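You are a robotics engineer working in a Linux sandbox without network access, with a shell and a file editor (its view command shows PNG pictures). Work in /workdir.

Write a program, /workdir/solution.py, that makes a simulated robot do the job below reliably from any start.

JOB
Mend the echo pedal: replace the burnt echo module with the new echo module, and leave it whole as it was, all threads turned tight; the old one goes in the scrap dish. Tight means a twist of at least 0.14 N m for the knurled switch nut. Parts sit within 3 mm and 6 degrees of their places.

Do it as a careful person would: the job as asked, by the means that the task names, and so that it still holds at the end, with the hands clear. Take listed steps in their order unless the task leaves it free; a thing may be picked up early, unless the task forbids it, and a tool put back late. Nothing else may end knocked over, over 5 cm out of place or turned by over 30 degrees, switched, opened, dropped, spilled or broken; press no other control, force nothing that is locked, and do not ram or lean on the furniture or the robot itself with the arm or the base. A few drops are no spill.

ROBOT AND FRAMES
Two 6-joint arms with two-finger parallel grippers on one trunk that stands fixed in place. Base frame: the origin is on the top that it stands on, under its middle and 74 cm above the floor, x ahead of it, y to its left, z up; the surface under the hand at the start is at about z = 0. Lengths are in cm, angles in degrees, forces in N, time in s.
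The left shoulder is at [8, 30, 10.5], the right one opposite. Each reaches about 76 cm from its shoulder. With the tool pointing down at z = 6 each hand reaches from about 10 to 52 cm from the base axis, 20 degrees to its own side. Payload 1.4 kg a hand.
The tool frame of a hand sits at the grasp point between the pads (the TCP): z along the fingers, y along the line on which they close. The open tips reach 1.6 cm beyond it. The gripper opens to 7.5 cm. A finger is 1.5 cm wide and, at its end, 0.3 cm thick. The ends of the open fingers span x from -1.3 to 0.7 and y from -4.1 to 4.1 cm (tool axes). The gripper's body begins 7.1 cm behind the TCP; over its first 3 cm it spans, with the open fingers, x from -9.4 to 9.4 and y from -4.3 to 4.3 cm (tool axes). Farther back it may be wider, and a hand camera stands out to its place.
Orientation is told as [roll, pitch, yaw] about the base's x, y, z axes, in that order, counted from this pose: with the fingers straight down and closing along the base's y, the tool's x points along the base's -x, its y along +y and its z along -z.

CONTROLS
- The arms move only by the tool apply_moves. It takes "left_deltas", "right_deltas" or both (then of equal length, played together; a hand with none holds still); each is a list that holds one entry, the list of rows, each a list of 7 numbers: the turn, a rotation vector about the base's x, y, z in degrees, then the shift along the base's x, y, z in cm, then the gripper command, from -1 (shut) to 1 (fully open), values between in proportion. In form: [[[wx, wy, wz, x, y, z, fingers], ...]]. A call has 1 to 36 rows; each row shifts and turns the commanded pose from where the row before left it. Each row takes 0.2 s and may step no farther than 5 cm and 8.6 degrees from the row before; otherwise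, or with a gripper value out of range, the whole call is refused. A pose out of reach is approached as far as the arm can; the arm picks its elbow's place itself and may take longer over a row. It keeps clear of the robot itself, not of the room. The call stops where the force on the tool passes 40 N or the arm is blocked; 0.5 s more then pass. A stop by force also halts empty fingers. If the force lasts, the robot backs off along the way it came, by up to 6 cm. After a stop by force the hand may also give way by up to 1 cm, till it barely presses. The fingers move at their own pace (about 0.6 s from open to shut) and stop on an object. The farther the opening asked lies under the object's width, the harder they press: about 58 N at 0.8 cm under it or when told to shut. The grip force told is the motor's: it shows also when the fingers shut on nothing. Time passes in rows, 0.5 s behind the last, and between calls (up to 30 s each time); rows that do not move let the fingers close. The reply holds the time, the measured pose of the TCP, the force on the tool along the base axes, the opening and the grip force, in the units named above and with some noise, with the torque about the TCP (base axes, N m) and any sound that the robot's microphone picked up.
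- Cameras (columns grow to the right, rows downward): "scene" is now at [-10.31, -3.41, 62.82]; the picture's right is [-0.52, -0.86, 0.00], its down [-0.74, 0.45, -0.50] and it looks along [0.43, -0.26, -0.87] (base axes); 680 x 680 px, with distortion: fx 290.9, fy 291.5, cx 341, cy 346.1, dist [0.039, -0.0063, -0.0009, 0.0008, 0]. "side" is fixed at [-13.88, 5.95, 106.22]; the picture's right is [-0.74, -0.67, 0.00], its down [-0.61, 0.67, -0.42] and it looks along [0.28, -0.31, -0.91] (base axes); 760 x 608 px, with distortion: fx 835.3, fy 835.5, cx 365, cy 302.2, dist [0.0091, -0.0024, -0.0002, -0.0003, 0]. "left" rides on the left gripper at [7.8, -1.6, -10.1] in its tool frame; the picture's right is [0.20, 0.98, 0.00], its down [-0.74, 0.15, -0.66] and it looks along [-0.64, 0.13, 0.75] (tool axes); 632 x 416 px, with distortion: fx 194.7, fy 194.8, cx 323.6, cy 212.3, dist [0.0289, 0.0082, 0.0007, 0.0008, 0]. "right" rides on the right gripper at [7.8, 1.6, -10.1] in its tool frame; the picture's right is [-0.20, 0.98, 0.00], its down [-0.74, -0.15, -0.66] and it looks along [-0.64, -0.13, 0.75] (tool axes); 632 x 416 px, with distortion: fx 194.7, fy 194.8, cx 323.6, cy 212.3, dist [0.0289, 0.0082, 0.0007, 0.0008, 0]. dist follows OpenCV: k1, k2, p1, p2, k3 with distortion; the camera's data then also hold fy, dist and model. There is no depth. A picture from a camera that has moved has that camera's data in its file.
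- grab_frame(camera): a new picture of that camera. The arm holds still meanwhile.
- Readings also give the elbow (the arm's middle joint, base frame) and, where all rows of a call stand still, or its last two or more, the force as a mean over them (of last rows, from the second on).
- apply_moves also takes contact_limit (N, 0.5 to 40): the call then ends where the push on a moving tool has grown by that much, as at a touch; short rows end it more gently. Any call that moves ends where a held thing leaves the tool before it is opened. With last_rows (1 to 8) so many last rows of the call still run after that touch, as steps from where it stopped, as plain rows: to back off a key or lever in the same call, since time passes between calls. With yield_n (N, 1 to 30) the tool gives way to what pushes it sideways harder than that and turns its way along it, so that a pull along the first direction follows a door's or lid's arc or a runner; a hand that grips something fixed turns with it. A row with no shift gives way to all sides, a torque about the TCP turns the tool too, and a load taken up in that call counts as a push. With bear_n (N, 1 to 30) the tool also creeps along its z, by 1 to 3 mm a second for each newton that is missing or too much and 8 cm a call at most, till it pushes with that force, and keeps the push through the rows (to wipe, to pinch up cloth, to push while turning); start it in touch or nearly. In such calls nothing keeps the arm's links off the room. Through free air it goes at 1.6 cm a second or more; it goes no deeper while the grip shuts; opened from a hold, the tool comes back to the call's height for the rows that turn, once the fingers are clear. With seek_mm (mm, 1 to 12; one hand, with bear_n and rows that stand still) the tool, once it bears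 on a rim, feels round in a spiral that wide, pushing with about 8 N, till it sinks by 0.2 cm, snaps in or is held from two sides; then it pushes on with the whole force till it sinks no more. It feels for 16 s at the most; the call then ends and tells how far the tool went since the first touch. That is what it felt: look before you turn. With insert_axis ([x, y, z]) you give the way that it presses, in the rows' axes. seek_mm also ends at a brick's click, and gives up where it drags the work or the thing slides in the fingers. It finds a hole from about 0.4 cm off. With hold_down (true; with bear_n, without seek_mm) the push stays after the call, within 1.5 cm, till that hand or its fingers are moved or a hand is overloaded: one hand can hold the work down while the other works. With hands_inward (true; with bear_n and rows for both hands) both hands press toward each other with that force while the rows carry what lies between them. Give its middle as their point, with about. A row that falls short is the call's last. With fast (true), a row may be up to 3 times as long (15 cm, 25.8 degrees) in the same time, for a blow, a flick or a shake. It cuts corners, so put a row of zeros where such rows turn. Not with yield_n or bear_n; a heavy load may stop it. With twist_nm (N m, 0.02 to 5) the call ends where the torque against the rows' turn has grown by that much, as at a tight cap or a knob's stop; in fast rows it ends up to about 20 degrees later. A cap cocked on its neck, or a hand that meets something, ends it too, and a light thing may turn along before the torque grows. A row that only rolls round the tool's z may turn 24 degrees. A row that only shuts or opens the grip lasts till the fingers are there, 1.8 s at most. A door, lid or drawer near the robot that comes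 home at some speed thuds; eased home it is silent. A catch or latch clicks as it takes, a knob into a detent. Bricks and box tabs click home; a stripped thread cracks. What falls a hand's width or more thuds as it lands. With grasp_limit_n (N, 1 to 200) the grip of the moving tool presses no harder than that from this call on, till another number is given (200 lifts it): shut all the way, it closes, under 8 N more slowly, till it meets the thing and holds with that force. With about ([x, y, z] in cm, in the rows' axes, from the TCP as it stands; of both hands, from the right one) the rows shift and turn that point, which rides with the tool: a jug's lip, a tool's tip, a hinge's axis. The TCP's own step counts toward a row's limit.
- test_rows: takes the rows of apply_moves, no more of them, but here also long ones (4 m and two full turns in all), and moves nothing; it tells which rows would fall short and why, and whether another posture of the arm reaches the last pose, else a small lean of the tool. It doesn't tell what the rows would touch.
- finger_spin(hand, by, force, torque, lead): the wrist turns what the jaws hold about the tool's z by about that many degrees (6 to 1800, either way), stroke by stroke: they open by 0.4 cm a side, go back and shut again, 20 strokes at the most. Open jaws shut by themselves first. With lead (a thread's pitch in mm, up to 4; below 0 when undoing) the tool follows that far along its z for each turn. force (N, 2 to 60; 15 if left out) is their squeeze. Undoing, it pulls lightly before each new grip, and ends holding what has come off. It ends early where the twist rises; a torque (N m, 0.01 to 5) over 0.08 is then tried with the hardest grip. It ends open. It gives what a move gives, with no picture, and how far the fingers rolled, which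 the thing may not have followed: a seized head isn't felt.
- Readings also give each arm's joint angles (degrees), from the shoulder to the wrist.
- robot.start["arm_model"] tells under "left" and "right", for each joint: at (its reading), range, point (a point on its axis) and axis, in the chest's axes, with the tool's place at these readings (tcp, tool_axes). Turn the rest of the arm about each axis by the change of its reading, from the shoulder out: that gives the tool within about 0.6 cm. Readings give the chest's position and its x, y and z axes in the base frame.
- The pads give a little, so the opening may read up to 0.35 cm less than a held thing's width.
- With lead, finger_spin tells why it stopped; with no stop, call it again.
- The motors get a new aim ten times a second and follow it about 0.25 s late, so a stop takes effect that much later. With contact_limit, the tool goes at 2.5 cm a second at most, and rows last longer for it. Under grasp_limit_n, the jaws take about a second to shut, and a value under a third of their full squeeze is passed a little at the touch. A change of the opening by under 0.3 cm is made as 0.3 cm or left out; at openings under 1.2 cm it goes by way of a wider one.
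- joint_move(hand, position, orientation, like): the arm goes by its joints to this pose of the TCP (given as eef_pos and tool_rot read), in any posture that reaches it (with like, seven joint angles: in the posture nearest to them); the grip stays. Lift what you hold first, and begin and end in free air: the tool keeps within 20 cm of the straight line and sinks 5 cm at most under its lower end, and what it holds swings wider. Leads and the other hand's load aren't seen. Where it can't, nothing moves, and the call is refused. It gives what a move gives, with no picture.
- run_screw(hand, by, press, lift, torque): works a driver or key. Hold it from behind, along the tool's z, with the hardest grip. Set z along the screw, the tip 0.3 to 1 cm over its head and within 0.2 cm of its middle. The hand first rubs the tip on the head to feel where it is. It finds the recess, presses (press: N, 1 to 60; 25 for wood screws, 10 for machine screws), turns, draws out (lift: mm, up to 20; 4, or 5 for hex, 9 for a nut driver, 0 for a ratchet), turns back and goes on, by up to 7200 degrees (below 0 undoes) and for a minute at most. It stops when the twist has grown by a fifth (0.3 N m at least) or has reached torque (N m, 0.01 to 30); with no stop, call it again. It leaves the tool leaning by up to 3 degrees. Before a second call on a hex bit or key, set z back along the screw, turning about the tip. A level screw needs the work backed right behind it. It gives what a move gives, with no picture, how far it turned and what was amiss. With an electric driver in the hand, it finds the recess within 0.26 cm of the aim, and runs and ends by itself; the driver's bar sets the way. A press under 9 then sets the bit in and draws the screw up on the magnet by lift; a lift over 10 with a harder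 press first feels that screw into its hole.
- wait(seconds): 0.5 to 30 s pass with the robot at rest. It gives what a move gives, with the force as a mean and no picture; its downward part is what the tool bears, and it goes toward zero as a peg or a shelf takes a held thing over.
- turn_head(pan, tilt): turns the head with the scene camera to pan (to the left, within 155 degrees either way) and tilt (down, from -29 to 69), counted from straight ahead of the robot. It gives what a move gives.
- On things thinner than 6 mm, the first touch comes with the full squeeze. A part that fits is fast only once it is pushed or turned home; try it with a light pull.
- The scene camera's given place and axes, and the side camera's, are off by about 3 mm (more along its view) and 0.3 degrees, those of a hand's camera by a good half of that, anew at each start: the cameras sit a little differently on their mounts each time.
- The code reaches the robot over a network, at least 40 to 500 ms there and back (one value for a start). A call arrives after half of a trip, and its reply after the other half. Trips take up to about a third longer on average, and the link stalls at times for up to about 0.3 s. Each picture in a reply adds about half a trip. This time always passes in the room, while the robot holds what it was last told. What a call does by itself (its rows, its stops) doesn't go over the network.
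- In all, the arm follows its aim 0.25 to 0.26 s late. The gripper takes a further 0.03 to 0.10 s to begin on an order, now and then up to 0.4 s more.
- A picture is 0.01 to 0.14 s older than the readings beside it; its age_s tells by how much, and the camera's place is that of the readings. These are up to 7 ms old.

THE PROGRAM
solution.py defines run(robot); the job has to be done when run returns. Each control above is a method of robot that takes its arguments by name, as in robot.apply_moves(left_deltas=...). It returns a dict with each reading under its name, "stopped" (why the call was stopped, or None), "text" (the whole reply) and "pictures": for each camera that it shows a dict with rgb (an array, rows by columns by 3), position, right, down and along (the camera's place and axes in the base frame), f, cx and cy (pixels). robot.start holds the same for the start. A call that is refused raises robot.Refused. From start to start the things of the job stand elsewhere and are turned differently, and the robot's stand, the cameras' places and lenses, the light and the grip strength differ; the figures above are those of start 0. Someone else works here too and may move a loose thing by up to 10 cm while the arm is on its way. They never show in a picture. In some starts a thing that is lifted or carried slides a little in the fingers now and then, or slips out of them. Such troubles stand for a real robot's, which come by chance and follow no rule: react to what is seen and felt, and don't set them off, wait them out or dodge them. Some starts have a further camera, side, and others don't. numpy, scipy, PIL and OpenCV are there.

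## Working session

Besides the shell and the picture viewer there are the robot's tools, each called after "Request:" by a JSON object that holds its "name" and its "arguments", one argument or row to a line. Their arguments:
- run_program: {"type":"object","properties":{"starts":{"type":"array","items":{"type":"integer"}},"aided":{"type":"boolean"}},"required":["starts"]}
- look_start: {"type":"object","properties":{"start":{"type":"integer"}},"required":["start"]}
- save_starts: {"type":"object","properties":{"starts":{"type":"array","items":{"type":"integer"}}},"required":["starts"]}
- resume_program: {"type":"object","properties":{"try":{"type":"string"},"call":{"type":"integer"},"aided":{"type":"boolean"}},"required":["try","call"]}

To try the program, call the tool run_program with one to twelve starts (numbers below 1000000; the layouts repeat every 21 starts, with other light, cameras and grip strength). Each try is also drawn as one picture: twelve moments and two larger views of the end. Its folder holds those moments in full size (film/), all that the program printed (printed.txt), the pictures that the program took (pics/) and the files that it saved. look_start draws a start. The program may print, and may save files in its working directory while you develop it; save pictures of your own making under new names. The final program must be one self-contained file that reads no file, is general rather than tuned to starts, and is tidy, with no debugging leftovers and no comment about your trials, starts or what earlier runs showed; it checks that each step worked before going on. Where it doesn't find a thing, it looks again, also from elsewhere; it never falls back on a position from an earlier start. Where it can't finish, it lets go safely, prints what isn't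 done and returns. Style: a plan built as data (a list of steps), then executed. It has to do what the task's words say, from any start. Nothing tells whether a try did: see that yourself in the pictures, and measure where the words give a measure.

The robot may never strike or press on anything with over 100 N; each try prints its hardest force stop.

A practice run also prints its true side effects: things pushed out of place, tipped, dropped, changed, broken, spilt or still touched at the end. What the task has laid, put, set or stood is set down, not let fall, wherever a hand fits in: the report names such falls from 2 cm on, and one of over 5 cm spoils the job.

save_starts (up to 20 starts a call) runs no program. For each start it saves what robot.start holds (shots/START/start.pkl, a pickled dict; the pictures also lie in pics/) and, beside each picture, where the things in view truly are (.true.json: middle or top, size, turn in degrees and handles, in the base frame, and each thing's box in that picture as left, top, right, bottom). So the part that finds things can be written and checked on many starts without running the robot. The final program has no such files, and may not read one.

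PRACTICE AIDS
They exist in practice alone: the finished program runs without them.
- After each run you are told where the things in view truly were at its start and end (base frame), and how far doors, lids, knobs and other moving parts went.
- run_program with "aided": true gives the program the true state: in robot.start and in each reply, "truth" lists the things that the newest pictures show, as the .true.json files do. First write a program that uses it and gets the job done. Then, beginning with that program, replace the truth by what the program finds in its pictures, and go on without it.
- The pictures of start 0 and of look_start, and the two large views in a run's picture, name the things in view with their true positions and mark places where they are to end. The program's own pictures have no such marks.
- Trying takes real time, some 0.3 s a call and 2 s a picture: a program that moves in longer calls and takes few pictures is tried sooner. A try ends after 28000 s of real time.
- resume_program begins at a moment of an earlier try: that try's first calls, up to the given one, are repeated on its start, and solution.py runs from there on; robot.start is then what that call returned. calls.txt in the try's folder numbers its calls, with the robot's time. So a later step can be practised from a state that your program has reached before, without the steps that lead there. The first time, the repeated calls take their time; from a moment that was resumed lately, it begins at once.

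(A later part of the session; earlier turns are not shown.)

```bash
cd /workdir; cat src/c_vis.py; cat dev/build.py dev/stub.sh dev/st.py dev/w.sh dev/sum.sh
```

```text
from b_arm import *

# ---------------------------------------------------------------- shapes and their edges in a picture


class View:
    """One picture with its camera; told is the camera's pose as the robot gives it."""

    def __init__(self, picture):
        self.rgb = np.asarray(picture["rgb"])
        axes = np.column_stack([picture[k] for k in ("right", "down", "along")])
        self.told = pose(picture["position"], Rotation.from_matrix(axes).as_matrix())
        self.focal = np.array([picture["f"], picture.get("fy", picture["f"])], float)
        self.centre = np.array([picture["cx"], picture["cy"]], float)
        self.dist = np.asarray(picture.get("dist", np.zeros(5)), float)
        self.size = np.array(self.rgb.shape[1::-1])
        self.image = np.sqrt(self.rgb.astype(np.float32) / 255 + 0.04)
        self.kept = {}

    def project(self, points):
        """Pixels of points given in the camera's axes."""
        z = np.maximum(points[..., 2], 0.05)
        x, y = points[..., 0] / z, points[..., 1] / z
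        k1, k2, p1, p2, k3 = self.dist
        r2 = np.minimum(x * x + y * y, 5.0)
        scale = 1 + r2 * (k1 + r2 * (k2 + r2 * k3))
        u = x * scale + 2 * p1 * x * y + p2 * (r2 + 2 * x * x)
        v = y * scale + p1 * (r2 + 2 * y * y) + 2 * p2 * x * y
        return np.stack([u, v], -1) * self.focal + self.centre

    def inside(self, pixels, margin=2):
        return np.all((pixels >= margin) & (pixels <= self.size - 1 - margin), axis=-1)

    def smooth(self, blur):
        if blur not in self.kept:
            self.kept[blur] = cv2.GaussianBlur(self.image, (0, 0), blur)
        return self.kept[blur]

    def slopes(self, blur):
        """The colour gradient's structure tensor (xx, xy, yy) at each pixel."""
        if -blur not in self.kept:
            dy, dx = np.gradient(self.smooth(blur), axis=(0, 1))
            self.kept[-blur] = np.stack([(dx * dx).sum(2), (dx * dy).sum(2), (dy * dy).sum(2)], -1)
        return self.kept[-blur]

    def tints(self, pixels):
        """Red and blue against green, and brightness, all as logarithms."""
        red, green, blue = np.moveaxis(np.log(sample(pixels, self.smooth(0.6)) ** 2 - 0.016), -1, 0)
        return stack(red - green, blue - green, green)


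def sample(pixels, image):
    grid = np.ascontiguousarray(pixels, np.float32)
    return cv2.remap(image, grid, None, cv2.INTER_LINEAR, borderMode=cv2.BORDER_REPLICATE)


def rounded(length, width, radius=0.0, at=(0.0, 0.0)):
    """Outline of a rectangle with round corners, counter-clockwise."""
    points = []
    for k, corner in enumerate([(1, 1), (-1, 1), (-1, -1), (1, -1)]):
        angles = np.radians(90 * k + np.linspace(0, 90, 4 if radius else 1))
        middle = np.array(corner) * [length / 2 - radius, width / 2 - radius]
        points += list(middle + radius * np.c_[np.cos(angles), np.sin(angles)])
    return np.array(points) + at


def circle(radius, at=(0.0, 0.0)):
    angles = np.linspace(0, 2 * np.pi, 32 if radius > 0.5 else 16, endpoint=False)
    return radius * np.c_[np.cos(angles), np.sin(angles)] + at


def stitches(starts, ends, pitch):
    """Evenly spread points on line segments, with their directions and the segment of each."""
    lengths = norm(ends - starts, 1)
    counts = np.maximum(np.round(lengths / pitch), 1).astype(int)
    owner = np.repeat(np.arange(len(starts)), counts)
    share = (np.concatenate([np.arange(c) for c in counts]) + 0.5) / counts[owner]
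    return starts[owner] + share[:, None] * (ends - starts)[owner], unit(ends - starts)[owner], owner


class Solid:
    """A convex body that hides what lies behind it."""

    def __init__(self, corners):
        self.corners = np.asarray(corners, float)
        self.planes = np.unique(ConvexHull(self.corners).equations.round(6), axis=0)

    def hides(self, eye, points, grow=0.0):
        normals, offsets = self.planes[:, :3], self.planes[:, 3] - grow
        start = normals @ eye + offsets
        slope = (points - eye) @ normals.T
        cut = -start / np.where(np.abs(slope) < 1e-9, 1e-9, slope)
        enter = np.where(slope < 0, cut, 0.0).max(1)
        return enter < np.minimum(np.where(slope >= 0, cut, 1.0).min(1), 1.0)


class Balls:
    """Spheres that hide what lies behind them."""

    def __init__(self, beads):
        self.beads = beads

    def hides(self, eye, points, grow=0.0):
        centres, length = self.beads[:, :3] - eye, norm(points - eye, 1)[:, None]
        along = unit(points - eye) @ centres.T
        aside = dot(centres, centres) - along ** 2 + (along - np.clip(along, 0, length)) ** 2
        return (aside < (self.beads[:, 3] + grow) ** 2).any(1)


class Prism(Solid):
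    """An upright convex prism; weights tell the trust in its top, foot and side edges."""

    def __init__(self, outline, foot, top, weights=(1.0, 0.5, 1.0), pitch=0.18):
        self.rings = [stack(*outline.T, top), stack(*outline.T, foot)]
        super().__init__(np.vstack(self.rings))
        self.weights = weights
        self.rims = [stitches(ring, np.roll(ring, -1, 0), pitch) for ring in self.rings]
        self.ribs = stitches(self.rings[1], self.rings[0], pitch)
        self.outward = np.cross(np.roll(self.rings[1], -1, 0) - self.rings[1], UP)

    def edges(self, eye):
        front = dot(eye - self.rings[1], self.outward) > 0
        above, below = eye[2] > self.rings[0][0, 2], eye[2] < self.rings[1][0, 2]
        shown = (front | above, front | below, front != np.roll(front, 1))
        for (points, ways, owner), seen, weight in zip([*self.rims, self.ribs], shown, self.weights):
            yield points[seen[owner]], ways[seen[owner]], weight

    def block(self):
        middle, half = self.corners.mean(0), np.ptp(self.corners, axis=0) / 2
        slack = half[0] + half[1] - (self.corners - middle)[:, :2].sum(1).max()
        return Block(pose(middle), half, slack / (2 - np.sqrt(2)))


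class Block(Solid):
    """A box with round upright edges, as an obstacle."""

    def __init__(self, frame, half, radius=0.0):
        super().__init__(carry(frame, stack(*np.meshgrid(*[[-1, 1]] * 3)).reshape(-1, 3) * half))
        self.back, self.core, self.radius = inv(frame), np.array(half) - [radius, radius, 0], radius

    def distance(self, points):
        x, y, z = (np.abs(carry(self.back, points)) - self.core).T
        aside = np.hypot(np.maximum(x, 0), np.maximum(y, 0)) + np.minimum(np.maximum(x, y), 0) - self.radius
        return np.hypot(np.maximum(aside, 0), np.maximum(z, 0)) + np.minimum(np.maximum(aside, z), 0)


class Mark:
    """A line through points: a printed outline, the rim of a hole or a silhouette."""

    def __init__(self, points, weight=1.0, pitch=0.18):
        points = np.asarray(points, float)
        self.points, self.ways, _ = stitches(points[:-1], points[1:], pitch)
        self.weight = weight

    def edges(self, eye):
        yield self.points, self.ways, self.weight


def loop(outline, z, weight=1.0):
    return Mark(stack(*np.vstack([outline, outline[:1]]).T, z), weight)


def unhidden(points, blockers):
    """Which points (camera axes) no blocker (solid, its frame in the camera's axes, margin) hides."""
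    seen = points[:, 2] > 1.0
    for solid, place, grow in blockers:
        back = inv(place)
        seen[seen] = ~solid.hides(back[:3, 3], carry(back, points[seen]), grow)
    return seen


def visible_edges(shape, frame, blockers=()):
    """Points, directions and weights of the edges that a camera sees of a shape at frame (camera axes)."""
    eye = inv(frame)[:3, 3]
    found = [(p, d, np.full(len(p), w)) for piece in shape for p, d, w in piece.edges(eye) if w]
    points, ways, weights = (np.concatenate(column) for column in zip(*found))
    own = [(piece, frame, -0.01) for piece in shape if isinstance(piece, Solid)]
    seen = unhidden(carry(frame, points + 0.05 * unit(eye - points)), own + list(blockers))
    return points[seen], ways[seen], weights[seen]


def normals_in(view, points, ways):
    pixels = view.project(points)
    return pixels, unit(view.project(points + 0.01 * ways) - pixels)[..., ::-1] * [1, -1]


def edge_strengths(view, pixels, across, blur):
    """The squared colour gradient across lines and along them."""
    xx, xy, yy = np.moveaxis(sample(pixels, view.slopes(blur)), -1, 0)
    mine = xx * across[..., 0] ** 2 + 2 * xy * across[..., 0] * across[..., 1] + yy * across[..., 1] ** 2
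    return np.maximum(mine, 0), np.maximum(xx + yy - mine, 1e-12)


def edge_scores(view, edges, frames, blur=1.0):
    """How well the edges lie on the picture's own, from 0 to 1, at each of the frames."""
    points, ways, weights = edges
    scores = []
    for batch in np.array_split(frames, 1 + len(frames) * max(len(points), 20) // 300000):
        pixels, across = normals_in(view, carry(batch, points), ways @ batch[:, :3, :3].transpose(0, 2, 1))
        mine, others = np.sqrt(edge_strengths(view, pixels, across, blur))
        strength = np.maximum(mine - others, 0) * np.hypot(blur, 1)
        scores.append((strength / (strength + 0.03) * view.inside(pixels)) @ weights / weights.sum())
    return np.concatenate(scores)


def edge_offsets(view, pixels, across, reach):
    """Distance (px) to the nearest clear edge along each normal, and how clear it is."""
    steps = np.arange(-reach - 1, reach + 1.01, 0.5)
    profile = sample(pixels[:, None] + across[:, None] * steps[:, None], view.smooth(0.6))
    slope, steps = norm(profile[:, 2:] - profile[:, :-2], 2), steps[1:-1]
    peak = (slope[:, 1:-1] >= slope[:, :-2]) & (slope[:, 1:-1] >= slope[:, 2:])
    liking = np.sqrt(slope) * np.exp(-0.5 * (steps / (0.55 * reach)) ** 2)
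    best, rows = np.argmax(liking[:, 1:-1] * peak, 1) + 1, np.arange(len(pixels))
    a, b, c = (slope[rows, best + k] for k in (-1, 0, 1))
    offsets = steps[best] + 0.5 * np.clip(0.5 * (a - c) / np.minimum(a - 2 * b + c, -1e-6), -1, 1)
    return offsets, np.clip((b - 0.015) / 0.04, 0, 1) * peak.any(1)


class Fit:
    """A shape's frame in a camera's axes; match is the share of its edges found, seen their number."""

    def __init__(self, frame, match=0.0, seen=0.0, information=np.zeros((6, 6))):
        self.frame, self.match, self.seen, self.information = frame, match, seen, information


def fit_edges(view, shape, frame, spread, blockers=(), reaches=(4, 3, 2, 2, 2), expected=None):
    """Draws a shape onto a picture's edges. spread: covariance of a step from expected, in its own axes."""
    expected = frame if expected is None else expected
    firmness = np.linalg.inv(spread)
    probes = nudge(np.eye(4), 1e-3 * np.eye(6))
    for reach in reaches:
        points, ways, weights = visible_edges(shape, frame, blockers)
        pixels, across = normals_in(view, carry(frame, points), ways @ frame[:3, :3].T)
        keep = view.inside(pixels, 4)
        if keep.sum() < 8:
            return Fit(frame)
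        points, weights, pixels, across = points[keep], weights[keep], pixels[keep], across[keep]
        offsets, clear = edge_offsets(view, pixels, across, reach)
        moves = dot(view.project(carry(frame @ probes, points)) - pixels, across).T / 1e-3
        drift, step = own_gap(frame, expected), np.zeros(6)
        for scale in reach * np.array([1.0, 0.6, 0.4, 0.3, 0.3, 0.3]):
            trust = weights * clear / (1 + ((offsets - moves @ step) / scale) ** 2) ** 2 * (2.0 / reach) ** 2
            information = moves.T @ (moves * trust[:, None])
            step = np.linalg.solve(information + firmness, moves.T @ (trust * offsets) - firmness @ drift)
        frame = frame @ nudge(np.eye(4), step)
    mine, others = edge_strengths(view, (pixels + offsets[:, None] * across)[None], across[None], 1.0)
    found = (np.abs(offsets - moves @ step) < 1.2) * (clear > 0.2) * np.clip(3 * mine / (mine + others) - 1.2, 0, 1)[0]
    return Fit(frame, float(found @ weights / weights.sum()), float(weights.sum()), information)


def search(view, shape, frame, shift, swing, spread, blockers=(), tries=3):
    """Looks for a shape within shift (cm, in x and y) and swing (degrees) of frame; gives the best fit."""
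    edges = visible_edges(shape, frame, blockers)
    if len(edges[0]) < 8:
        return Fit(frame)
    edges = [column[::1 + len(column) // 160] for column in edges]
    size, pixel = norm(edges[0][:, :2], 1).max(), norm(frame[:3, 3]) / view.focal[0]
    shift = np.broadcast_to(shift, 2)
    pitch = max(1.5 * pixel, np.sqrt(shift.prod()) / 16)
    xs, ys = (np.arange(-np.ceil(s / pitch), np.ceil(s / pitch) + 0.5) * pitch for s in shift)
    count = int(np.radians(swing) * size / pitch / 1.5 + 0.5)
    yaws = np.arange(-count, count + 1) * swing / max(count, 1)
    x, y, yaw = (column.ravel() for column in np.meshgrid(xs, ys, yaws))
    frames = frame @ flat(x, y, 0, yaw)
    blur = float(np.clip(np.round(0.7 * pitch / pixel), 1, 4))
    scores, fits = edge_scores(view, edges, frames, blur), []
    for _ in range(tries):
        best = int(np.argmax(scores))
        fits.append(fit_edges(view, shape, frames[best], spread, blockers, (2 + 2 * blur, 2 + blur, 3, 2, 2, 2)))
        apart = norm(stack(x - x[best], y - y[best], np.radians(yaw - yaw[best]) * size), 1)
        scores = np.where(apart < 3 * pitch, -1, scores)
    return max(fits, key=lambda fit: fit.match * np.sqrt(fit.seen))


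def locate(view, shape, expected, spread, blockers, turns):
    """Fits a shape anywhere within a spread round where it is expected; turns: whether its yaw shows."""
    sigma, starts = np.sqrt(np.diag(spread)), [expected]
    if sigma[:2].max() > 0.2:
        starts = [expected @ nudge(np.eye(4), k * spread[2] / sigma[2]) for k in (0, 1.3, -1.3)]
        starts = [search(view, shape, start, 2.5 * sigma[:2].max(), 2.5 * sigma[5] * turns, spread, blockers).frame
                  for start in starts[:3 if sigma[2] > 0.7 else 1]]
    fits = [fit_edges(view, shape, start, spread, blockers, (5, 4, 3, 2, 2, 2), expected) for start in starts]
    return max(fits, key=lambda fit: fit.match)


def finger_lines(width):
    """The fingers' outline as their own camera sees it, in the tool's axes."""
    outer = [(0.7, 0.27, 1.5), (0.7, 0.735, -1.1), (0.71, 2.18, -4.6)]
    inner = [(0.55, 0, 1.6), (-0.46, 0, 1.6), (-2.33, 0.04, -0.6), (-4.52, 0.2, -3.0)]
    return [Mark((np.array(line) + [0, width / 2, 0]) * [1, sign, 1], pitch=0.12)
            for sign in (1, -1) for line in (outer, inner)]


def gripper(width):
    """The fingers and the gripper's body as solids, in the tool's axes."""
    tip = [(0.7, 0, 1.6), (-0.46, 0, 1.6), (0.7, 0.27, 1.6), (-0.46, 0.27, 1.6)]
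    waist = [(0.7, 0, -1.1), (0.7, 0.74, -1.1), (-2.8, 0, -1.1), (-2.8, 0.5, -1.1)]
    root = [(0.7, 0, -5.6), (0.7, 2.6, -5.6), (-6.9, 0, -5.6), (-6.9, 1.0, -5.6)]
    fingers = [Solid((np.array(part) + [0, width / 2, 0]) * [1, sign, 1])
               for sign in (1, -1) for part in (tip + waist, waist + root)]
    return fingers + [Prism(rounded(10.2, max(width + 5.2, 8.6), at=(-4.4, 0)), -20, -5.6, pitch=9)]
"""Joins src/*.py into one self-contained file."""
import glob, re, sys
HEAD = '''"""Mends the echo pedal: takes it apart, swaps the echo module and puts it together again.

The things are found by fitting their edges in the pictures. The same fits tell the errors of the arms' joints,
so that a hand is led by what its camera sees. PLAN, at the end, lists the steps; each one checks its result.
"""
'''
parts = []
for path in sorted(glob.glob('/workdir/src/[a-z]_*.py')):
    lines = [l for l in open(path).read().split('\n') if not l.rstrip().endswith('# dev') and not re.match(r'from [a-z]_\w+ import \*', l)]
    parts.append('\n'.join(lines).strip('\n'))
text = HEAD + '\n\n\n'.join(parts) + '\n'
for n, l in enumerate(text.split('\n'), 1):
    if len(l) > 120: print('long', n, len(l), l.strip()[:60])
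    if re.search(r'\b(log|trace|truth|save)\(', l) and 'np.log' not in l: print('dev left', n, l)
compile(text, 'solution.py', 'exec')
open(sys.argv[1] if len(sys.argv) > 1 else '/workdir/solution.py', 'w').write(text)
print(len(text.split('\n')), 'lines')
#!/bin/bash
# stub.sh [resume-state] [extra args]
cat > /workdir/solution.py <<F
import sys; sys.path.insert(0,'/workdir/dev')
import devrun
import i_run as M
def run(robot): devrun.play(robot,M,None,${1:-None}${2:+,$2})
F
cd /workdir; python -c "import solution"
"""load a saved state into a Job without a robot"""
import sys,pickle,builtins; sys.path[:0]=['/workdir/dev','/workdir/src']
import devlog, devrun, numpy as np, os
from devlog import fmt
import i_run as M
from i_run import *
class R:
    class Refused(Exception): pass
def job_at(run,n):
    f=f'/workdir/runs/{run.replace("_","_start")}/state{n}.pkl'; st=pickle.load(open(f,'rb')); r=R(); r.start=st['start']
    os.makedirs('/workdir/tmp/w',exist_ok=True); os.chdir('/workdir/tmp/w')
    job,k=devrun.setup(r,M,f); os.chdir('/workdir')
    for h,d in zip(job.rig.hands,st['hands']): h.__dict__.update(d)
    job.bench.belief.mean,job.bench.belief.cov=st['mean'],st['cov']
    builtins.log=lambda *a: print(*[fmt(x) for x in a])
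    return job
#!/bin/bash
# w.sh RUN_START from to [exclude] [width]
f=/workdir/runs/${1%_*}_start${1#*_}/out.txt
awk -v a=$2 -v b=$3 '$1>=a && $1<=b' $f | grep -v -E " (${4:-route|STATE|mount|settled}) " | sed 's/abs err.*//; s/\(measure .*\]\) \[.*/\1/' | cut -c1-${5:-170}
#!/bin/bash
# sum.sh RUN : troubles and short rows per start
for d in /workdir/runs/$1_start*; do echo "## ${d##*/} short rows: $(grep -c 'out of reach' $d/out.txt)"; grep -E "TROUBLE|Traceback|left the tool" $d/out.txt | cut -c1-${2:-140} | head -${3:-8}; done
```

```bash
cd /workdir; dev/sum.sh 041 150 14; cat dev/devrun.py dev/devlog.py | head -150
```

```text
## 041_start13 short rows: 1
195 TROUBLE unscrew the right hand did not get to its goal
351 TROUBLE pull_off no free way for the left hand
378 TROUBLE pull_off the fingers did not get hold of the burnt module
575 TROUBLE screw_on no hand can bring the nut to its place
631 TROUBLE screw_on no hand can bring the nut to its place
683 TROUBLE screw_on no hand can bring the nut to its place
739 TROUBLE screw_on no hand can bring the nut to its place
792 TROUBLE screw_on no hand can bring the nut to its place
846 TROUBLE screw_on no hand can bring the nut to its place
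## 041_start14 short rows: 7
327 TROUBLE pull_off the left hand does not press as it should
340 TROUBLE pull_off the left hand does not press as it should
352 TROUBLE pull_off the left hand does not press as it should
367 TROUBLE pull_off the left hand does not press as it should
379 TROUBLE pull_off the left hand does not press as it should
391 TROUBLE pull_off the left hand does not press as it should
## 041_start15 short rows: 1
389 TROUBLE fit the cover has been moved
392 TROUBLE fit the cover has been moved
## 041_start16 short rows: 2
272 TROUBLE unscrew the nut is not on its seat
464 TROUBLE screw_on the nut is not where it was
491 TROUBLE screw_on the nut is not in sight
519 TROUBLE screw_on the nut is not in sight
524 TROUBLE screw_on the nut is not where it was
553 TROUBLE screw_on the nut is not where it was
582 TROUBLE screw_on the nut is not where it was
## 041_start17 short rows: 125
309 TROUBLE unscrew the right hand was stopped in row 1 (right hand): the arm was blocked (hand on something outside); the commanded pose is now the m
648 TROUBLE fit the cover is not where it was
929 TROUBLE screw_on the nut does not get tight
1029 TROUBLE plug_in the knob 1 is not where it was
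## 041_start18 short rows: 4
183 TROUBLE unscrew the right hand did not get to its goal
312 TROUBLE unscrew the fingers did not get hold of the nut
331 TROUBLE unscrew the nut is not on its seat
363 TROUBLE park the nut is not in sight
391 TROUBLE park the nut is not in sight
419 TROUBLE park the nut is not in sight
467 TROUBLE pull_off the left hand did not get to its goal
637 TROUBLE screw_on no hand can take the nut
638 TROUBLE screw_on no hand can take the nut
639 TROUBLE screw_on no hand can take the nut
640 TROUBLE screw_on no hand can take the nut
641 TROUBLE screw_on no hand can take the nut
642 TROUBLE screw_on no hand can take the nut
## 041_start19 short rows: 5
346 TROUBLE park no room to set the cover down
347 TROUBLE park no room to set the cover down
348 TROUBLE put_aside no room to set the cover down
348 TROUBLE park no room to set the cover down
402 TROUBLE plug_in no hand can take the new module
403 TROUBLE plug_in no hand can take the new module
404 TROUBLE plug_in no hand can take the new module
405 TROUBLE plug_in no hand can take the new module
406 TROUBLE plug_in no hand can take the new module
407 TROUBLE plug_in no hand can take the new module
## 041_start20 short rows: 2
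35 TROUBLE pull_off the left hand does not press as it should
130 TROUBLE pull_off no free way for the right hand
150 TROUBLE pull_off the pedal is not where it was
## 041_start50 short rows: 3
513 TROUBLE screw_on the nut does not go onto its seat
518 TROUBLE screw_on the pedal is not where it was
525 TROUBLE put_aside the right hand was stopped in row 2 (right hand): the force on the tool passed its limit at 44 N (the readings are from after th
528 TROUBLE screw_on the pedal is not where it was
533 TROUBLE screw_on the right hand did not get to its goal
534 TROUBLE put_aside no room to set the nut down
536 TROUBLE screw_on the right hand did not get to its goal
539 TROUBLE screw_on the right hand did not get to its goal
540 TROUBLE put_aside no room to set the nut down
"""Development wrapper: logs, traces, truth, state saving."""
import sys, pickle, time, traceback, builtins, os, glob
sys.path.insert(0,'/workdir/dev')
import devlog
from devlog import log, fmt
import numpy as np, cv2
class Spy:
    def __init__(s,robot,start=None,n=0):
        s.r=robot; s.start=start or robot.start; s.Refused=robot.Refused; s.n=n; s.truth={}; s.t=0; s.job=None; s.note(robot.start); s.fresh=[]
    def note(s,r):
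        s.fresh=r.get('truth',[])
        for n in {t['name'] for t in s.fresh}: s.truth[n]=[t for t in s.fresh if t['name']==n]
    def __getattr__(s,name):
        def call(**k):
            s.n+=1; r=getattr(s.r,name)(**k); s.t=r.get('t',s.t); s.note(r)
            ex=[l[:300] for l in r['text'].split('\n') if l and not l.startswith(('t:','left_','right_','chest','head pan','right joints','left joints','stops so far'))]
            if ex and name!='grab_frame': log('   !!',name,ex)
            return r
        return call
NAMES={'pedal':'echo pedal base','cover':'echo pedal cover','nut':'knurled switch nut','new module':'new echo module','burnt module':'burnt echo module'}
def true_frame(spy,thing,near,M):
    c=[t for t in spy.truth.get(NAMES.get(thing.name,'pedal knob'),[])]
    if not c: return None,None
    t=min(c,key=lambda t:np.linalg.norm(np.array(t['centre'])-near[:3,3]))
    return M.flat(*t['centre'][:2],t['centre'][2]-t['size'][2]/2,t['yaw']),t
def setup(robot,M,resume=None):
    out=open('out.txt','w'); st=pickle.load(open(resume,'rb')) if resume else None
    spy=Spy(robot,st and st['start'],st['n'] if st else 0)
    def lg(*a): print(spy.n,*[fmt(x) for x in a],file=out,flush=True)
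    devlog.OUT[0]=out; builtins.log=lg; globals()['log']=lg
    job=M.Job(spy); spy.job=job; b=job.bench; os.makedirs('tr',exist_ok=True)
    def trace(sight,thing,fit,bl):
        p,d,w=M.visible_edges(thing.shape,fit.frame,bl)
        pickle.dump(dict(rgb=sight.view.rgb,px=sight.view.project(M.carry(fit.frame,p)),frame=fit.frame,bl=bl,name=thing.name,focal=sight.view.focal,centre=sight.view.centre,dist=sight.view.dist,shape=thing.shape,match=fit.match),open(f'tr/{spy.n:04d}_{thing.name.replace(" ","")}.pkl','wb'))
    builtins.trace=trace
    def truth(tag,part):
        """believed and true offset of a part from its seat"""
        if not spy.truth: return
        f=b.frame_of(part); P=b.frame_of(b.pedal); F,t=true_frame(spy,part,f,M); Q,q=true_frame(spy,b.pedal,P,M)
        if F is None or Q is None: return
        Q[2,3]=0
        lg('   TRUTH',tag,part.name,'believed',M.own_gap(f,P@part.seat),'true',M.own_gap(F,Q@part.seat)[[0,1,2,5]],'tilt',t['tilt'],'abs err',f[:3,3]-F[:3,3],'pedal',M.gap(P,Q)[[0,1,5]],q['tilt'])
    builtins.truth=truth
    things=[b.pedal,b.leaflet,b.spares,b.scrap,*b.parts.values()]
    HK=('read','command','opening','width','mount','mounts','duty')
    if st:
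        b.belief.mean,b.belief.cov=st['mean'],st['cov']; b.wood,b.from_clutter=st['maps']
        for h,d in zip(job.rig.hands,st['hands']): h.__dict__.update(d); h.note(robot.start)
        for t,d in zip(things,st['things']):
            t.__dict__.update(d)
            if t.hand is not None: t.hand=job.rig.hands[t.hand]; t.hand.part=t
        b.attended=b.parts.get(st['attended']); b.pedal.assemble(); job.__dict__.update(st.get('extra',{}))
    def save(k):
        lg('STATE',spy.n,'step',k,'t',spy.t)
        pickle.dump(dict(start=spy.start,n=spy.n,k=k,mean=b.belief.mean,cov=b.belief.cov,maps=(b.wood,b.from_clutter),hands=[{k:h.__dict__[k] for k in HK} for h in job.rig.hands],
            things=[{**{k:v for k,v in t.__dict__.items() if k in('frame','seated','lift','home','fitted')},'hand':t.hand and job.rig.hands.index(t.hand)} for t in things],attended=b.attended and b.attended.name,
            extra={k:v for k,v in job.__dict__.items() if isinstance(v,(int,float,bool,set))}),open(f'state{spy.n}.pkl','wb'))
    builtins.save=save
    return job,(st['k'] if st else 0)
def play(robot,M,plan=None,resume=None,upto=None,k0=None):
    job,k=setup(robot,M,resume); k0=k if k0 is None else k0
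    for k,step in list(enumerate(plan or M.PLAN))[k0:upto]:
        save(k); log('==',*step)
        try:
            if not M.carry_out(job,*step): print('GAVE UP',k,step); save(k); return job
        except Exception as e:
            log(traceback.format_exc()); print('CRASH',k,step,repr(e)); return job
    save(k+1); print('done',job.rig.robot.t); return job
import builtins, numpy as np, sys
np.set_printoptions(precision=2,suppress=True,linewidth=250)
OUT=[None]
def fmt(a):
    if isinstance(a,(float,np.floating)): return f'{a:.2f}'
    if isinstance(a,np.ndarray): return '['+' '.join(fmt(x) for x in a)+']'
    if isinstance(a,(list,tuple)): return '('+' '.join(fmt(x) for x in a)+')'
    return str(a)
def log(*a):
    if OUT[0]: print(*[fmt(x) for x in a],file=OUT[0],flush=True)
builtins.log=log; builtins.trace=lambda *a:None; builtins.fmt=fmt
sys.path.insert(0,'/workdir/src')
```

```bash
cd /workdir; dev/w.sh 041_13 150 200 "STATE|mount|touch" 200 | head -70; echo ......; dev/w.sh 041_13 330 380 "STATE|mount|touch" 200 | head -90
```

```text
150 measure left pedal 0.87 262 0.75 [-0.16 -0.15 -0.03 -0.25 0.19 0.10]
154 settled left [0.05 -0.08 0.10 -0.08 -0.25 -0.23]
155 measure left pedal 0.89 243 0.32 [0.01 -0.07 -0.02 -0.09 -0.01 -0.13]
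158 settled left [-0.04 0.01 -0.07 -0.00 -0.02 0.06]
161 holding left [0.67 -1.39 22.63] [0.09 0.24 -0.35 0.22 -0.38 -0.58]
161 route right [9.02 7.80 -11.93 0.42] [0.00 0.00]
163 measure right pedal 0.82 263 1.21 [0.20 0.01 -0.19 -0.27 -0.32 -0.05]
163 gauge nut 0.79 39.90 [0.00 0.00 0.08 -0.00 -0.00 -0.00] was 0.00
163    TRUTH seat nut believed [0.00 0.00 0.08 0.00 0.00 0.00] true [-0.01 0.05 -0.05 0.00] tilt 0 
165 measure right pedal 0.78 254 1.72 [0.02 0.06 -0.05 -0.12 0.16 -0.14]
165 gauge nut 0.66 38.70 [0.01 -0.00 0.02 0.00 0.01 -0.00] was 0.08
165    TRUTH seat nut believed [0.00 0.00 0.02 0.00 0.00 0.00] true [-0.01 0.05 -0.05 0.00] tilt 0 
168 settled right [-0.09 -0.03 -0.21 -0.16 0.02 -0.19]
169 shut nut 2.08 2.15
170 stroke 0.02 False [-0.17 0.08 0.28 1.35 -0.23 -0.63] [0.80 3.40 10.00] [-0.30 0.22 -0.10] 2.08
174 measure right pedal 0.81 250 1.40 [0.01 0.18 -0.05 0.04 -0.07 -0.12]
174 gauge nut 0.60 34.50 [0.02 -0.00 0.02 0.00 0.01 -0.00] was 0.02
174    TRUTH seat nut believed [0.00 0.00 0.02 0.00 0.00 0.00] true [-0.01 0.05 0.05 111.00] tilt 0 
177 settled right [0.48 0.07 -0.19 -0.27 -1.32 -0.22]
178 shut nut 1.94 2.15
179 stroke 0.02 False [0.81 -0.41 0.44 3.09 9.43 -3.23] [-5.30 -1.70 14.90] [0.30 -0.42 -0.15] 1.97
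185 measure right pedal 0.71 254 26.63 [0.07 0.05 -0.01 0.41 0.12 3.32]
185 measure right pedal 0.79 254 4.53 [0.10 0.01 0.00 -0.49 0.10 3.68]
185 measure right pedal 0.80 254 1.58 [0.10 0.01 0.00 -0.51 0.14 3.72]
185 gauge nut 0.75 38.70 [-0.01 -0.00 0.25 0.01 -0.01 -0.00] was 0.02
185    TRUTH seat nut believed [0.00 0.00 0.25 0.00 0.00 0.00] true [0.01 0.03 0.05 -75.00] tilt 0 
188 settled right [-0.45 -0.23 0.00 -0.48 1.13 -0.00]
189 shut nut 1.92 2.15
190 stroke 0.25 False [-0.36 0.20 0.04 -0.14 -2.36 -0.99] [1.30 2.40 7.80] [0.00 0.11 -0.09] 1.92
195 TROUBLE unscrew the right hand did not get to its goal
199 best right [56.67 159.91 -7.10 1.36 -3.93 -26.93 99.88] 4.23
199 route right [8.49 5.41 -7.45 -0.18] [0.00 0.00]
200 route left [8.30 0.00 0.00 0.00] [0.00 0.00]
......
331 settled right [0.00 -0.09 0.05 -0.46 -0.02 -0.01]
331 == park cover
331 place cover [35.33 -34.54 74.60] 4.33
331 route right [9.90 0.00 0.00 0.00] [0.00 0.00]
333 measure right cover 0.66 207 2.36 [0.02 0.04 -0.05 -0.49 0.52 0.30]
333 measure right cover 0.96 179 2.45 [-0.10 -0.00 -0.36 -0.75 2.90 0.07]
335 settled right [-0.05 -0.06 0.08 -0.45 0.06 0.33]
336 set down cover [-0.02 -0.29 0.21 -0.42 -0.28 -0.42]
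340 measure right cover 0.97 212 2.16 [0.00 0.02 0.12 0.12 -0.60 0.20]
340 == pull_off burnt module
340 best left [-76.47 27.26 -0.80 1.14 -14.27 -10.49 83.94] 10.91
340 route right [6.61 0.00 0.00 0.00] [0.00 0.00]
342 measure right pedal 0.76 529 2.33 [0.23 -0.11 -0.09 0.08 -0.62 0.56]
344 settled right [0.01 -0.06 -0.01 0.05 0.00 0.15]
345 measure right pedal 0.76 498 1.08 [0.04 -0.01 0.02 0.17 -0.30 -0.00]
349 settled right [0.03 -0.06 -0.11 -0.16 -0.03 -0.06]
351 holding right [1.26 1.09 25.03] [0.21 0.10 0.22 0.13 -0.71 -0.08]
351 route left [13.72 -8.92 -17.31 0.22] [1.42 2.15]
351 TROUBLE pull_off no free way for the left hand
354 best right [-142.62 -10.31 -2.67 1.45 -25.76 -29.44 88.99] 9.04
354 route right [8.36 6.56 -12.51 0.50] [0.00 0.39]
355 route left [7.97 5.54 17.77 -0.47] [0.00 0.00]
357 measure left pedal 0.85 477 10.84 [0.17 0.10 -0.13 -0.38 -0.15 1.77]
361 settled left [-0.03 0.02 -0.10 0.03 -0.21 -0.20]
362 measure left pedal 0.85 470 4.22 [0.00 0.16 -0.05 -0.10 -0.19 0.39]
363 settled left [0.01 0.06 0.01 0.07 0.07 0.10]
365 holding left [1.58 -1.23 22.76] [-0.13 0.18 -0.29 0.28 0.15 -0.32]
365 route right [7.73 10.64 -10.21 -0.18] [0.00 0.00]
367 measure right pedal 0.74 432 0.94 [-0.16 0.15 0.02 0.09 0.37 -0.22]
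369 settled right [0.01 0.02 -0.04 -0.25 -0.07 0.10]
370 measure right pedal 0.69 420 1.35 [-0.09 0.06 -0.02 -0.01 0.30 -0.04]
370 measure right pedal 0.69 420 0.83 [-0.08 0.06 -0.01 -0.01 0.29 -0.04]
370 measure right pedal 0.68 420 0.78 [-0.08 0.06 -0.01 -0.01 0.28 -0.03]
374 settled right [0.02 0.03 0.02 0.04 0.00 -0.22]
375 measure right pedal 0.69 386 0.79 [-0.04 -0.05 0.03 0.05 0.09 0.09]
375 measure right pedal 0.70 385 0.10 [-0.06 -0.05 0.02 0.03 0.11 0.08]
375 measure right pedal 0.70 385 0.08 [-0.05 -0.05 0.02 0.04 0.12 0.13]
376 settled right [0.00 -0.03 0.03 0.06 0.37 0.26]
377 shut burnt module 3.81 3.40
378 TROUBLE pull_off the fingers did not get hold of the burnt module
```

```bash
cd /workdir; grep -E "best|!!" runs/041_start13/out.txt | cut -c1-260 | head -30; echo; dev/w.sh 041_18 140 335 "STATE|mount|touch|measure|settled|gauge" 220 | head -120
```

```text
4    !! apply_moves (right hand out of reach, approached as far as the arm can: row 5 (row 5: joint 4 at its end (1 is at the shoulder); short by 0.4 cm and 0.0 degrees))
21 best left [33.94 -26.22 3.17 1.06 -14.56 27.21 96.61] 7.10
49    !! apply_moves (heard: pop)
63 best right [-171.16 4.72 0.53 -0.87 30.82 5.33 -5.49] 5.82
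92    !! apply_moves (heard: pop)
107 best left [-29.45 -25.35 -1.31 -0.92 11.67 21.92 -73.52] 5.51
133    !! apply_moves (heard: pop)
148 best right [56.80 155.49 -7.10 0.06 -17.71 -24.61 85.83] 4.43
199 best right [56.67 159.91 -7.10 1.36 -3.93 -26.93 99.88] 4.23
312 best right [173.35 -1.72 -0.07] 0.07
340 best left [-76.47 27.26 -0.80 1.14 -14.27 -10.49 83.94] 10.91
354 best right [-142.62 -10.31 -2.67 1.45 -25.76 -29.44 88.99] 9.04
382 best right [-168.20 -11.12 -2.58 1.44 -20.82 -32.65 95.85] 9.21
411    !! apply_moves (heard: pop)
429 best left [26.73 -7.23 0.00] 0.45
463 best right [0.14 1.45 -151.85] 0.17
475    !! apply_moves (heard: snap)
479 best right [-149.96 -1.53 -0.06] 0.13
520 best right [-125.36 -23.50 0.00] 35.08
520 best right [-61.60 -4.28 0.00] 0.31
549 best left [88.83 -30.32 0.00] 34.88
549 best right [-149.88 -4.01 0.00] 0.31
576 best right [-141.43 -27.76 0.00] 34.70
576 best right [121.71 -4.12 0.00] 0.31
604 best right [-143.68 -27.84 0.00] 34.70
604 best right [113.70 -4.23 0.00] 0.31
632 best right [-142.42 -27.11 0.00] 34.71
632 best right [113.67 -4.25 0.00] 0.31
657 best right [121.71 -27.33 0.00] 34.70
657 best right [95.18 -4.17 0.00] 0.32

140 set down knob 1 [-0.01 0.01 -0.18 0.19 0.09 -0.18]
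144 pointer 0.39 2.00 -1.33
144 == unscrew nut
144 best right [78.45 160.00 -7.10 -1.19 0.70 -24.14 95.72] 4.03
144 route right [4.99 0.00 0.00 0.00] [0.00 0.26]
145 route left [10.30 9.48 15.11 -0.48] [0.00 0.19]
156 holding left [0.23 -1.17 19.82] [0.15 0.16 -0.18 0.55 -0.82 -0.63]
156 route right [9.03 9.80 -6.17 -0.20] [0.00 0.00]
158    TRUTH seat nut believed [0.00 0.00 0.05 0.00 0.00 0.00] true [-0.00 0.01 -0.05 0.00] tilt 0 
160    TRUTH seat nut believed [0.00 0.00 0.03 0.00 0.00 0.00] true [-0.00 0.01 -0.05 0.00] tilt 0 
164 shut nut 2.05 2.15
165 stroke 0.03 False [-0.08 0.18 0.31 1.31 0.54 -0.38] [1.20 -2.40 5.80] [-0.17 0.24 0.00] 2.09
169    TRUTH seat nut believed [0.00 0.00 0.16 0.00 0.00 0.00] true [-0.00 0.01 0.05 159.00] tilt 0 
173 shut nut 1.94 2.15
174 stroke 0.16 False [0.59 -0.50 0.15 -2.62 3.57 -2.01] [-3.10 -1.40 4.60] [0.34 -0.37 -0.17] 1.94
180    TRUTH seat nut believed [0.00 0.00 0.19 0.00 0.00 0.00] true [-0.00 -0.01 0.05 -66.00] tilt 0 
183 TROUBLE unscrew the right hand did not get to its goal
187 best right [48.25 160.00 -7.10 -1.34 15.94 -22.69 113.66] 4.28
187 route right [8.57 10.76 -5.58 0.41] [0.00 0.00]
188 route left [8.65 0.00 0.00 0.00] [0.00 0.00]
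199 holding left [-0.80 0.38 21.23] [-0.07 0.38 -0.42 0.86 -0.13 -0.05]
199 route right [9.21 11.97 -6.13 0.39] [0.00 0.00]
201    TRUTH seat nut believed [0.00 0.00 0.21 0.00 0.00 0.00] true [0.06 -0.00 0.05 -117.00] tilt 0 
203    TRUTH seat nut believed [0.00 0.00 0.16 0.00 0.00 0.00] true [0.06 -0.00 0.05 -117.00] tilt 0 
206 shut nut 2.05 2.15
207 stroke 0.16 False [-0.36 -0.01 0.19 0.17 0.65 -0.66] [-0.90 1.80 5.40] [0.02 -0.05 -0.09] 2.05
211    TRUTH seat nut believed [0.00 0.00 0.26 0.00 0.00 0.00] true [0.06 -0.00 0.15 42.00] tilt 0 
213 shut nut 1.94 2.15
214 stroke 0.26 False [-0.33 0.01 0.13 0.70 0.42 -0.47] [1.00 4.50 4.40] [-0.21 0.26 -0.02] 1.94
218    TRUTH seat nut believed [0.00 0.00 0.27 0.00 0.00 0.00] true [0.06 -0.00 0.15 -163.00] tilt 0 
221 shut nut 2.05 2.15
222 stroke 0.27 False [-0.19 -0.10 0.12 -0.34 1.04 -1.18] [-2.10 0.90 2.40] [0.28 -0.37 -0.14] 2.05
225    TRUTH seat nut believed [0.00 0.00 0.35 0.00 0.00 0.00] true [-0.01 0.07 0.15 -2.00] tilt 0 
227 shut nut 1.94 2.15
228 stroke 0.35 False [-0.33 -0.02 0.07 0.47 0.76 -0.49] [-0.70 -1.20 1.20] [-0.09 -0.07 -0.08] 1.94
232    TRUTH seat nut believed [0.00 0.00 0.37 0.00 0.00 0.00] true [-0.01 -0.04 0.25 151.00] tilt 0 
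235 shut nut 2.05 2.15
236 stroke 0.37 False [-0.28 -0.12 0.04 0.05 1.52 -1.19] [-1.70 2.10 4.30] [0.00 -0.17 -0.11] 2.05
240    TRUTH seat nut believed [0.00 0.00 0.43 0.00 0.00 0.00] true [0.07 0.03 0.25 -50.00] tilt 0 
242 shut nut 1.94 2.15
243 stroke 0.43 False [-0.30 -0.11 0.09 0.00 1.10 -0.80] [-1.10 3.00 3.20] [0.06 -0.05 -0.11] 1.94
247    TRUTH seat nut believed [0.00 0.00 0.46 0.00 0.00 0.00] true [0.07 0.03 0.35 108.00] tilt 0 
249 shut nut 2.05 2.15
250 stroke 0.46 False [-0.40 -0.02 0.10 -0.12 1.30 -1.04] [-0.50 -1.70 3.50] [0.22 0.13 -0.08] 2.05
254    TRUTH seat nut believed [0.00 0.00 0.52 0.00 0.00 0.00] true [-0.08 0.03 0.35 -93.00] tilt 0 
257 shut nut 1.94 2.15
258 stroke 0.52 False [-0.28 -0.17 0.04 -0.37 1.58 -1.05] [-2.30 1.10 2.40] [0.22 -0.40 -0.13] 1.94
262    TRUTH seat nut believed [0.00 0.00 0.60 0.00 0.00 0.00] true [-0.01 -0.04 0.45 61.00] tilt 0 
266 shut nut 2.05 2.15
267 stroke 0.60 False [-0.33 -0.23 0.06 -0.60 0.93 -1.06] [-2.10 -5.00 0.40] [0.07 -0.16 -0.13] 2.05
271    TRUTH seat nut believed [0.00 0.00 0.63 0.00 0.00 0.00] true [0.07 -0.08 0.45 -141.00] tilt 0 
274 shut nut 1.94 2.15
275 stroke 0.63 False [-0.43 -0.24 0.10 -0.60 1.52 -0.96] [-0.70 0.10 2.00] [0.28 -0.19 -0.10] 1.94
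279    TRUTH seat nut believed [0.00 0.00 0.68 0.00 0.00 0.00] true [-0.00 -0.01 0.55 17.00] tilt 0 
281 shut nut 2.05 2.15
282 stroke 0.68 False [-0.32 -0.35 -0.01 -0.53 1.09 -0.62] [-2.80 -3.80 -0.60] [0.03 -0.15 -0.10] 2.05
286    TRUTH seat nut believed [0.00 0.00 0.72 0.00 0.00 0.00] true [-0.00 -0.01 0.55 177.00] tilt 0 
289 shut nut 1.94 2.15
290 stroke 0.72 False [-0.25 -0.43 0.01 -1.31 1.21 -1.18] [-0.60 0.80 1.10] [0.21 -0.12 -0.07] 1.94
291 lift test 0.94
292 pedal lift 0.94 0.60 0.92
297    TRUTH seat nut believed [0.00 0.00 0.79 0.00 0.00 0.00] true [0.00 0.02 0.55 -29.00] tilt 0 
299 shut nut 2.05 2.15
300 stroke 0.79 False [-0.29 -0.60 0.03 -1.45 1.22 -0.78] [-0.40 1.20 1.70] [0.04 0.03 -0.06] 2.05
301 lift test 1.79
302 pedal lift 1.79 0.37 0.00
307    TRUTH seat nut believed [0.00 0.00 0.03 0.00 0.00 0.00] true [-2.99 -0.30 0.05 40.00] tilt 180 
311 shut nut 1.10 2.15
312    !! apply_moves (right hand out of reach, approached as far as the arm can: row 1 (row 1: the arm can't take that pose from this posture; short by 0.0 cm and 3.0 degrees))
312 TROUBLE unscrew the fingers did not get hold of the nut
316 best right [106.30 159.78 -7.10 -0.89 3.07 -24.61 100.30] 3.98
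316 route right [8.26 9.69 -5.39 0.31] [0.00 0.00]
317 route left [8.30 0.00 0.00 0.00] [0.00 0.00]
328 holding left [-0.39 0.45 21.26] [0.15 0.12 -0.23 0.52 -0.68 -0.23]
328 route right [9.05 8.62 -5.08 -0.13] [0.00 0.00]
331 TROUBLE unscrew the nut is not on its seat
335 == park nut
```

```bash
cd /workdir; ls runs/041_start13 | head -50; sed -n 168,196p runs/041_start13/calls.txt | cut -c1-260
```

```text
calls.txt
film
film.png
out.txt
pics
printed.txt
solution.py
state0.pkl
state107.pkl
state133.pkl
state14.pkl
state148.pkl
state21.pkl
state299.pkl
state312.pkl
state331.pkl
state340.pkl
state411.pkl
state427.pkl
state479.pkl
state49.pkl
state520.pkl
state63.pkl
state8.pkl
state847.pkl
state93.pkl
tr
168 322.6 s apply_moves
169 323.8 s apply_moves
170 328.8 s apply_moves
171 329.8 s apply_moves
172 331.4 s apply_moves
173 336.6 s apply_moves
174 336.9 s grab_frame
175 338.4 s apply_moves
176 339.4 s apply_moves
177 340.4 s apply_moves
178 341.6 s apply_moves
179 346.6 s apply_moves
180 348.2 s apply_moves
181 349.9 s apply_moves
182 351.5 s apply_moves
183 352.7 s apply_moves
184 358.5 s apply_moves
185 358.8 s grab_frame
186 361.0 s apply_moves
187 362.0 s apply_moves
188 362.9 s apply_moves
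189 364.1 s apply_moves
190 369.2 s apply_moves
191 370.1 s apply_moves
192 371.1 s apply_moves
193 372.1 s apply_moves
194 374.2 s apply_moves
195 379.6 s apply_moves
196 381.6 s apply_moves
```

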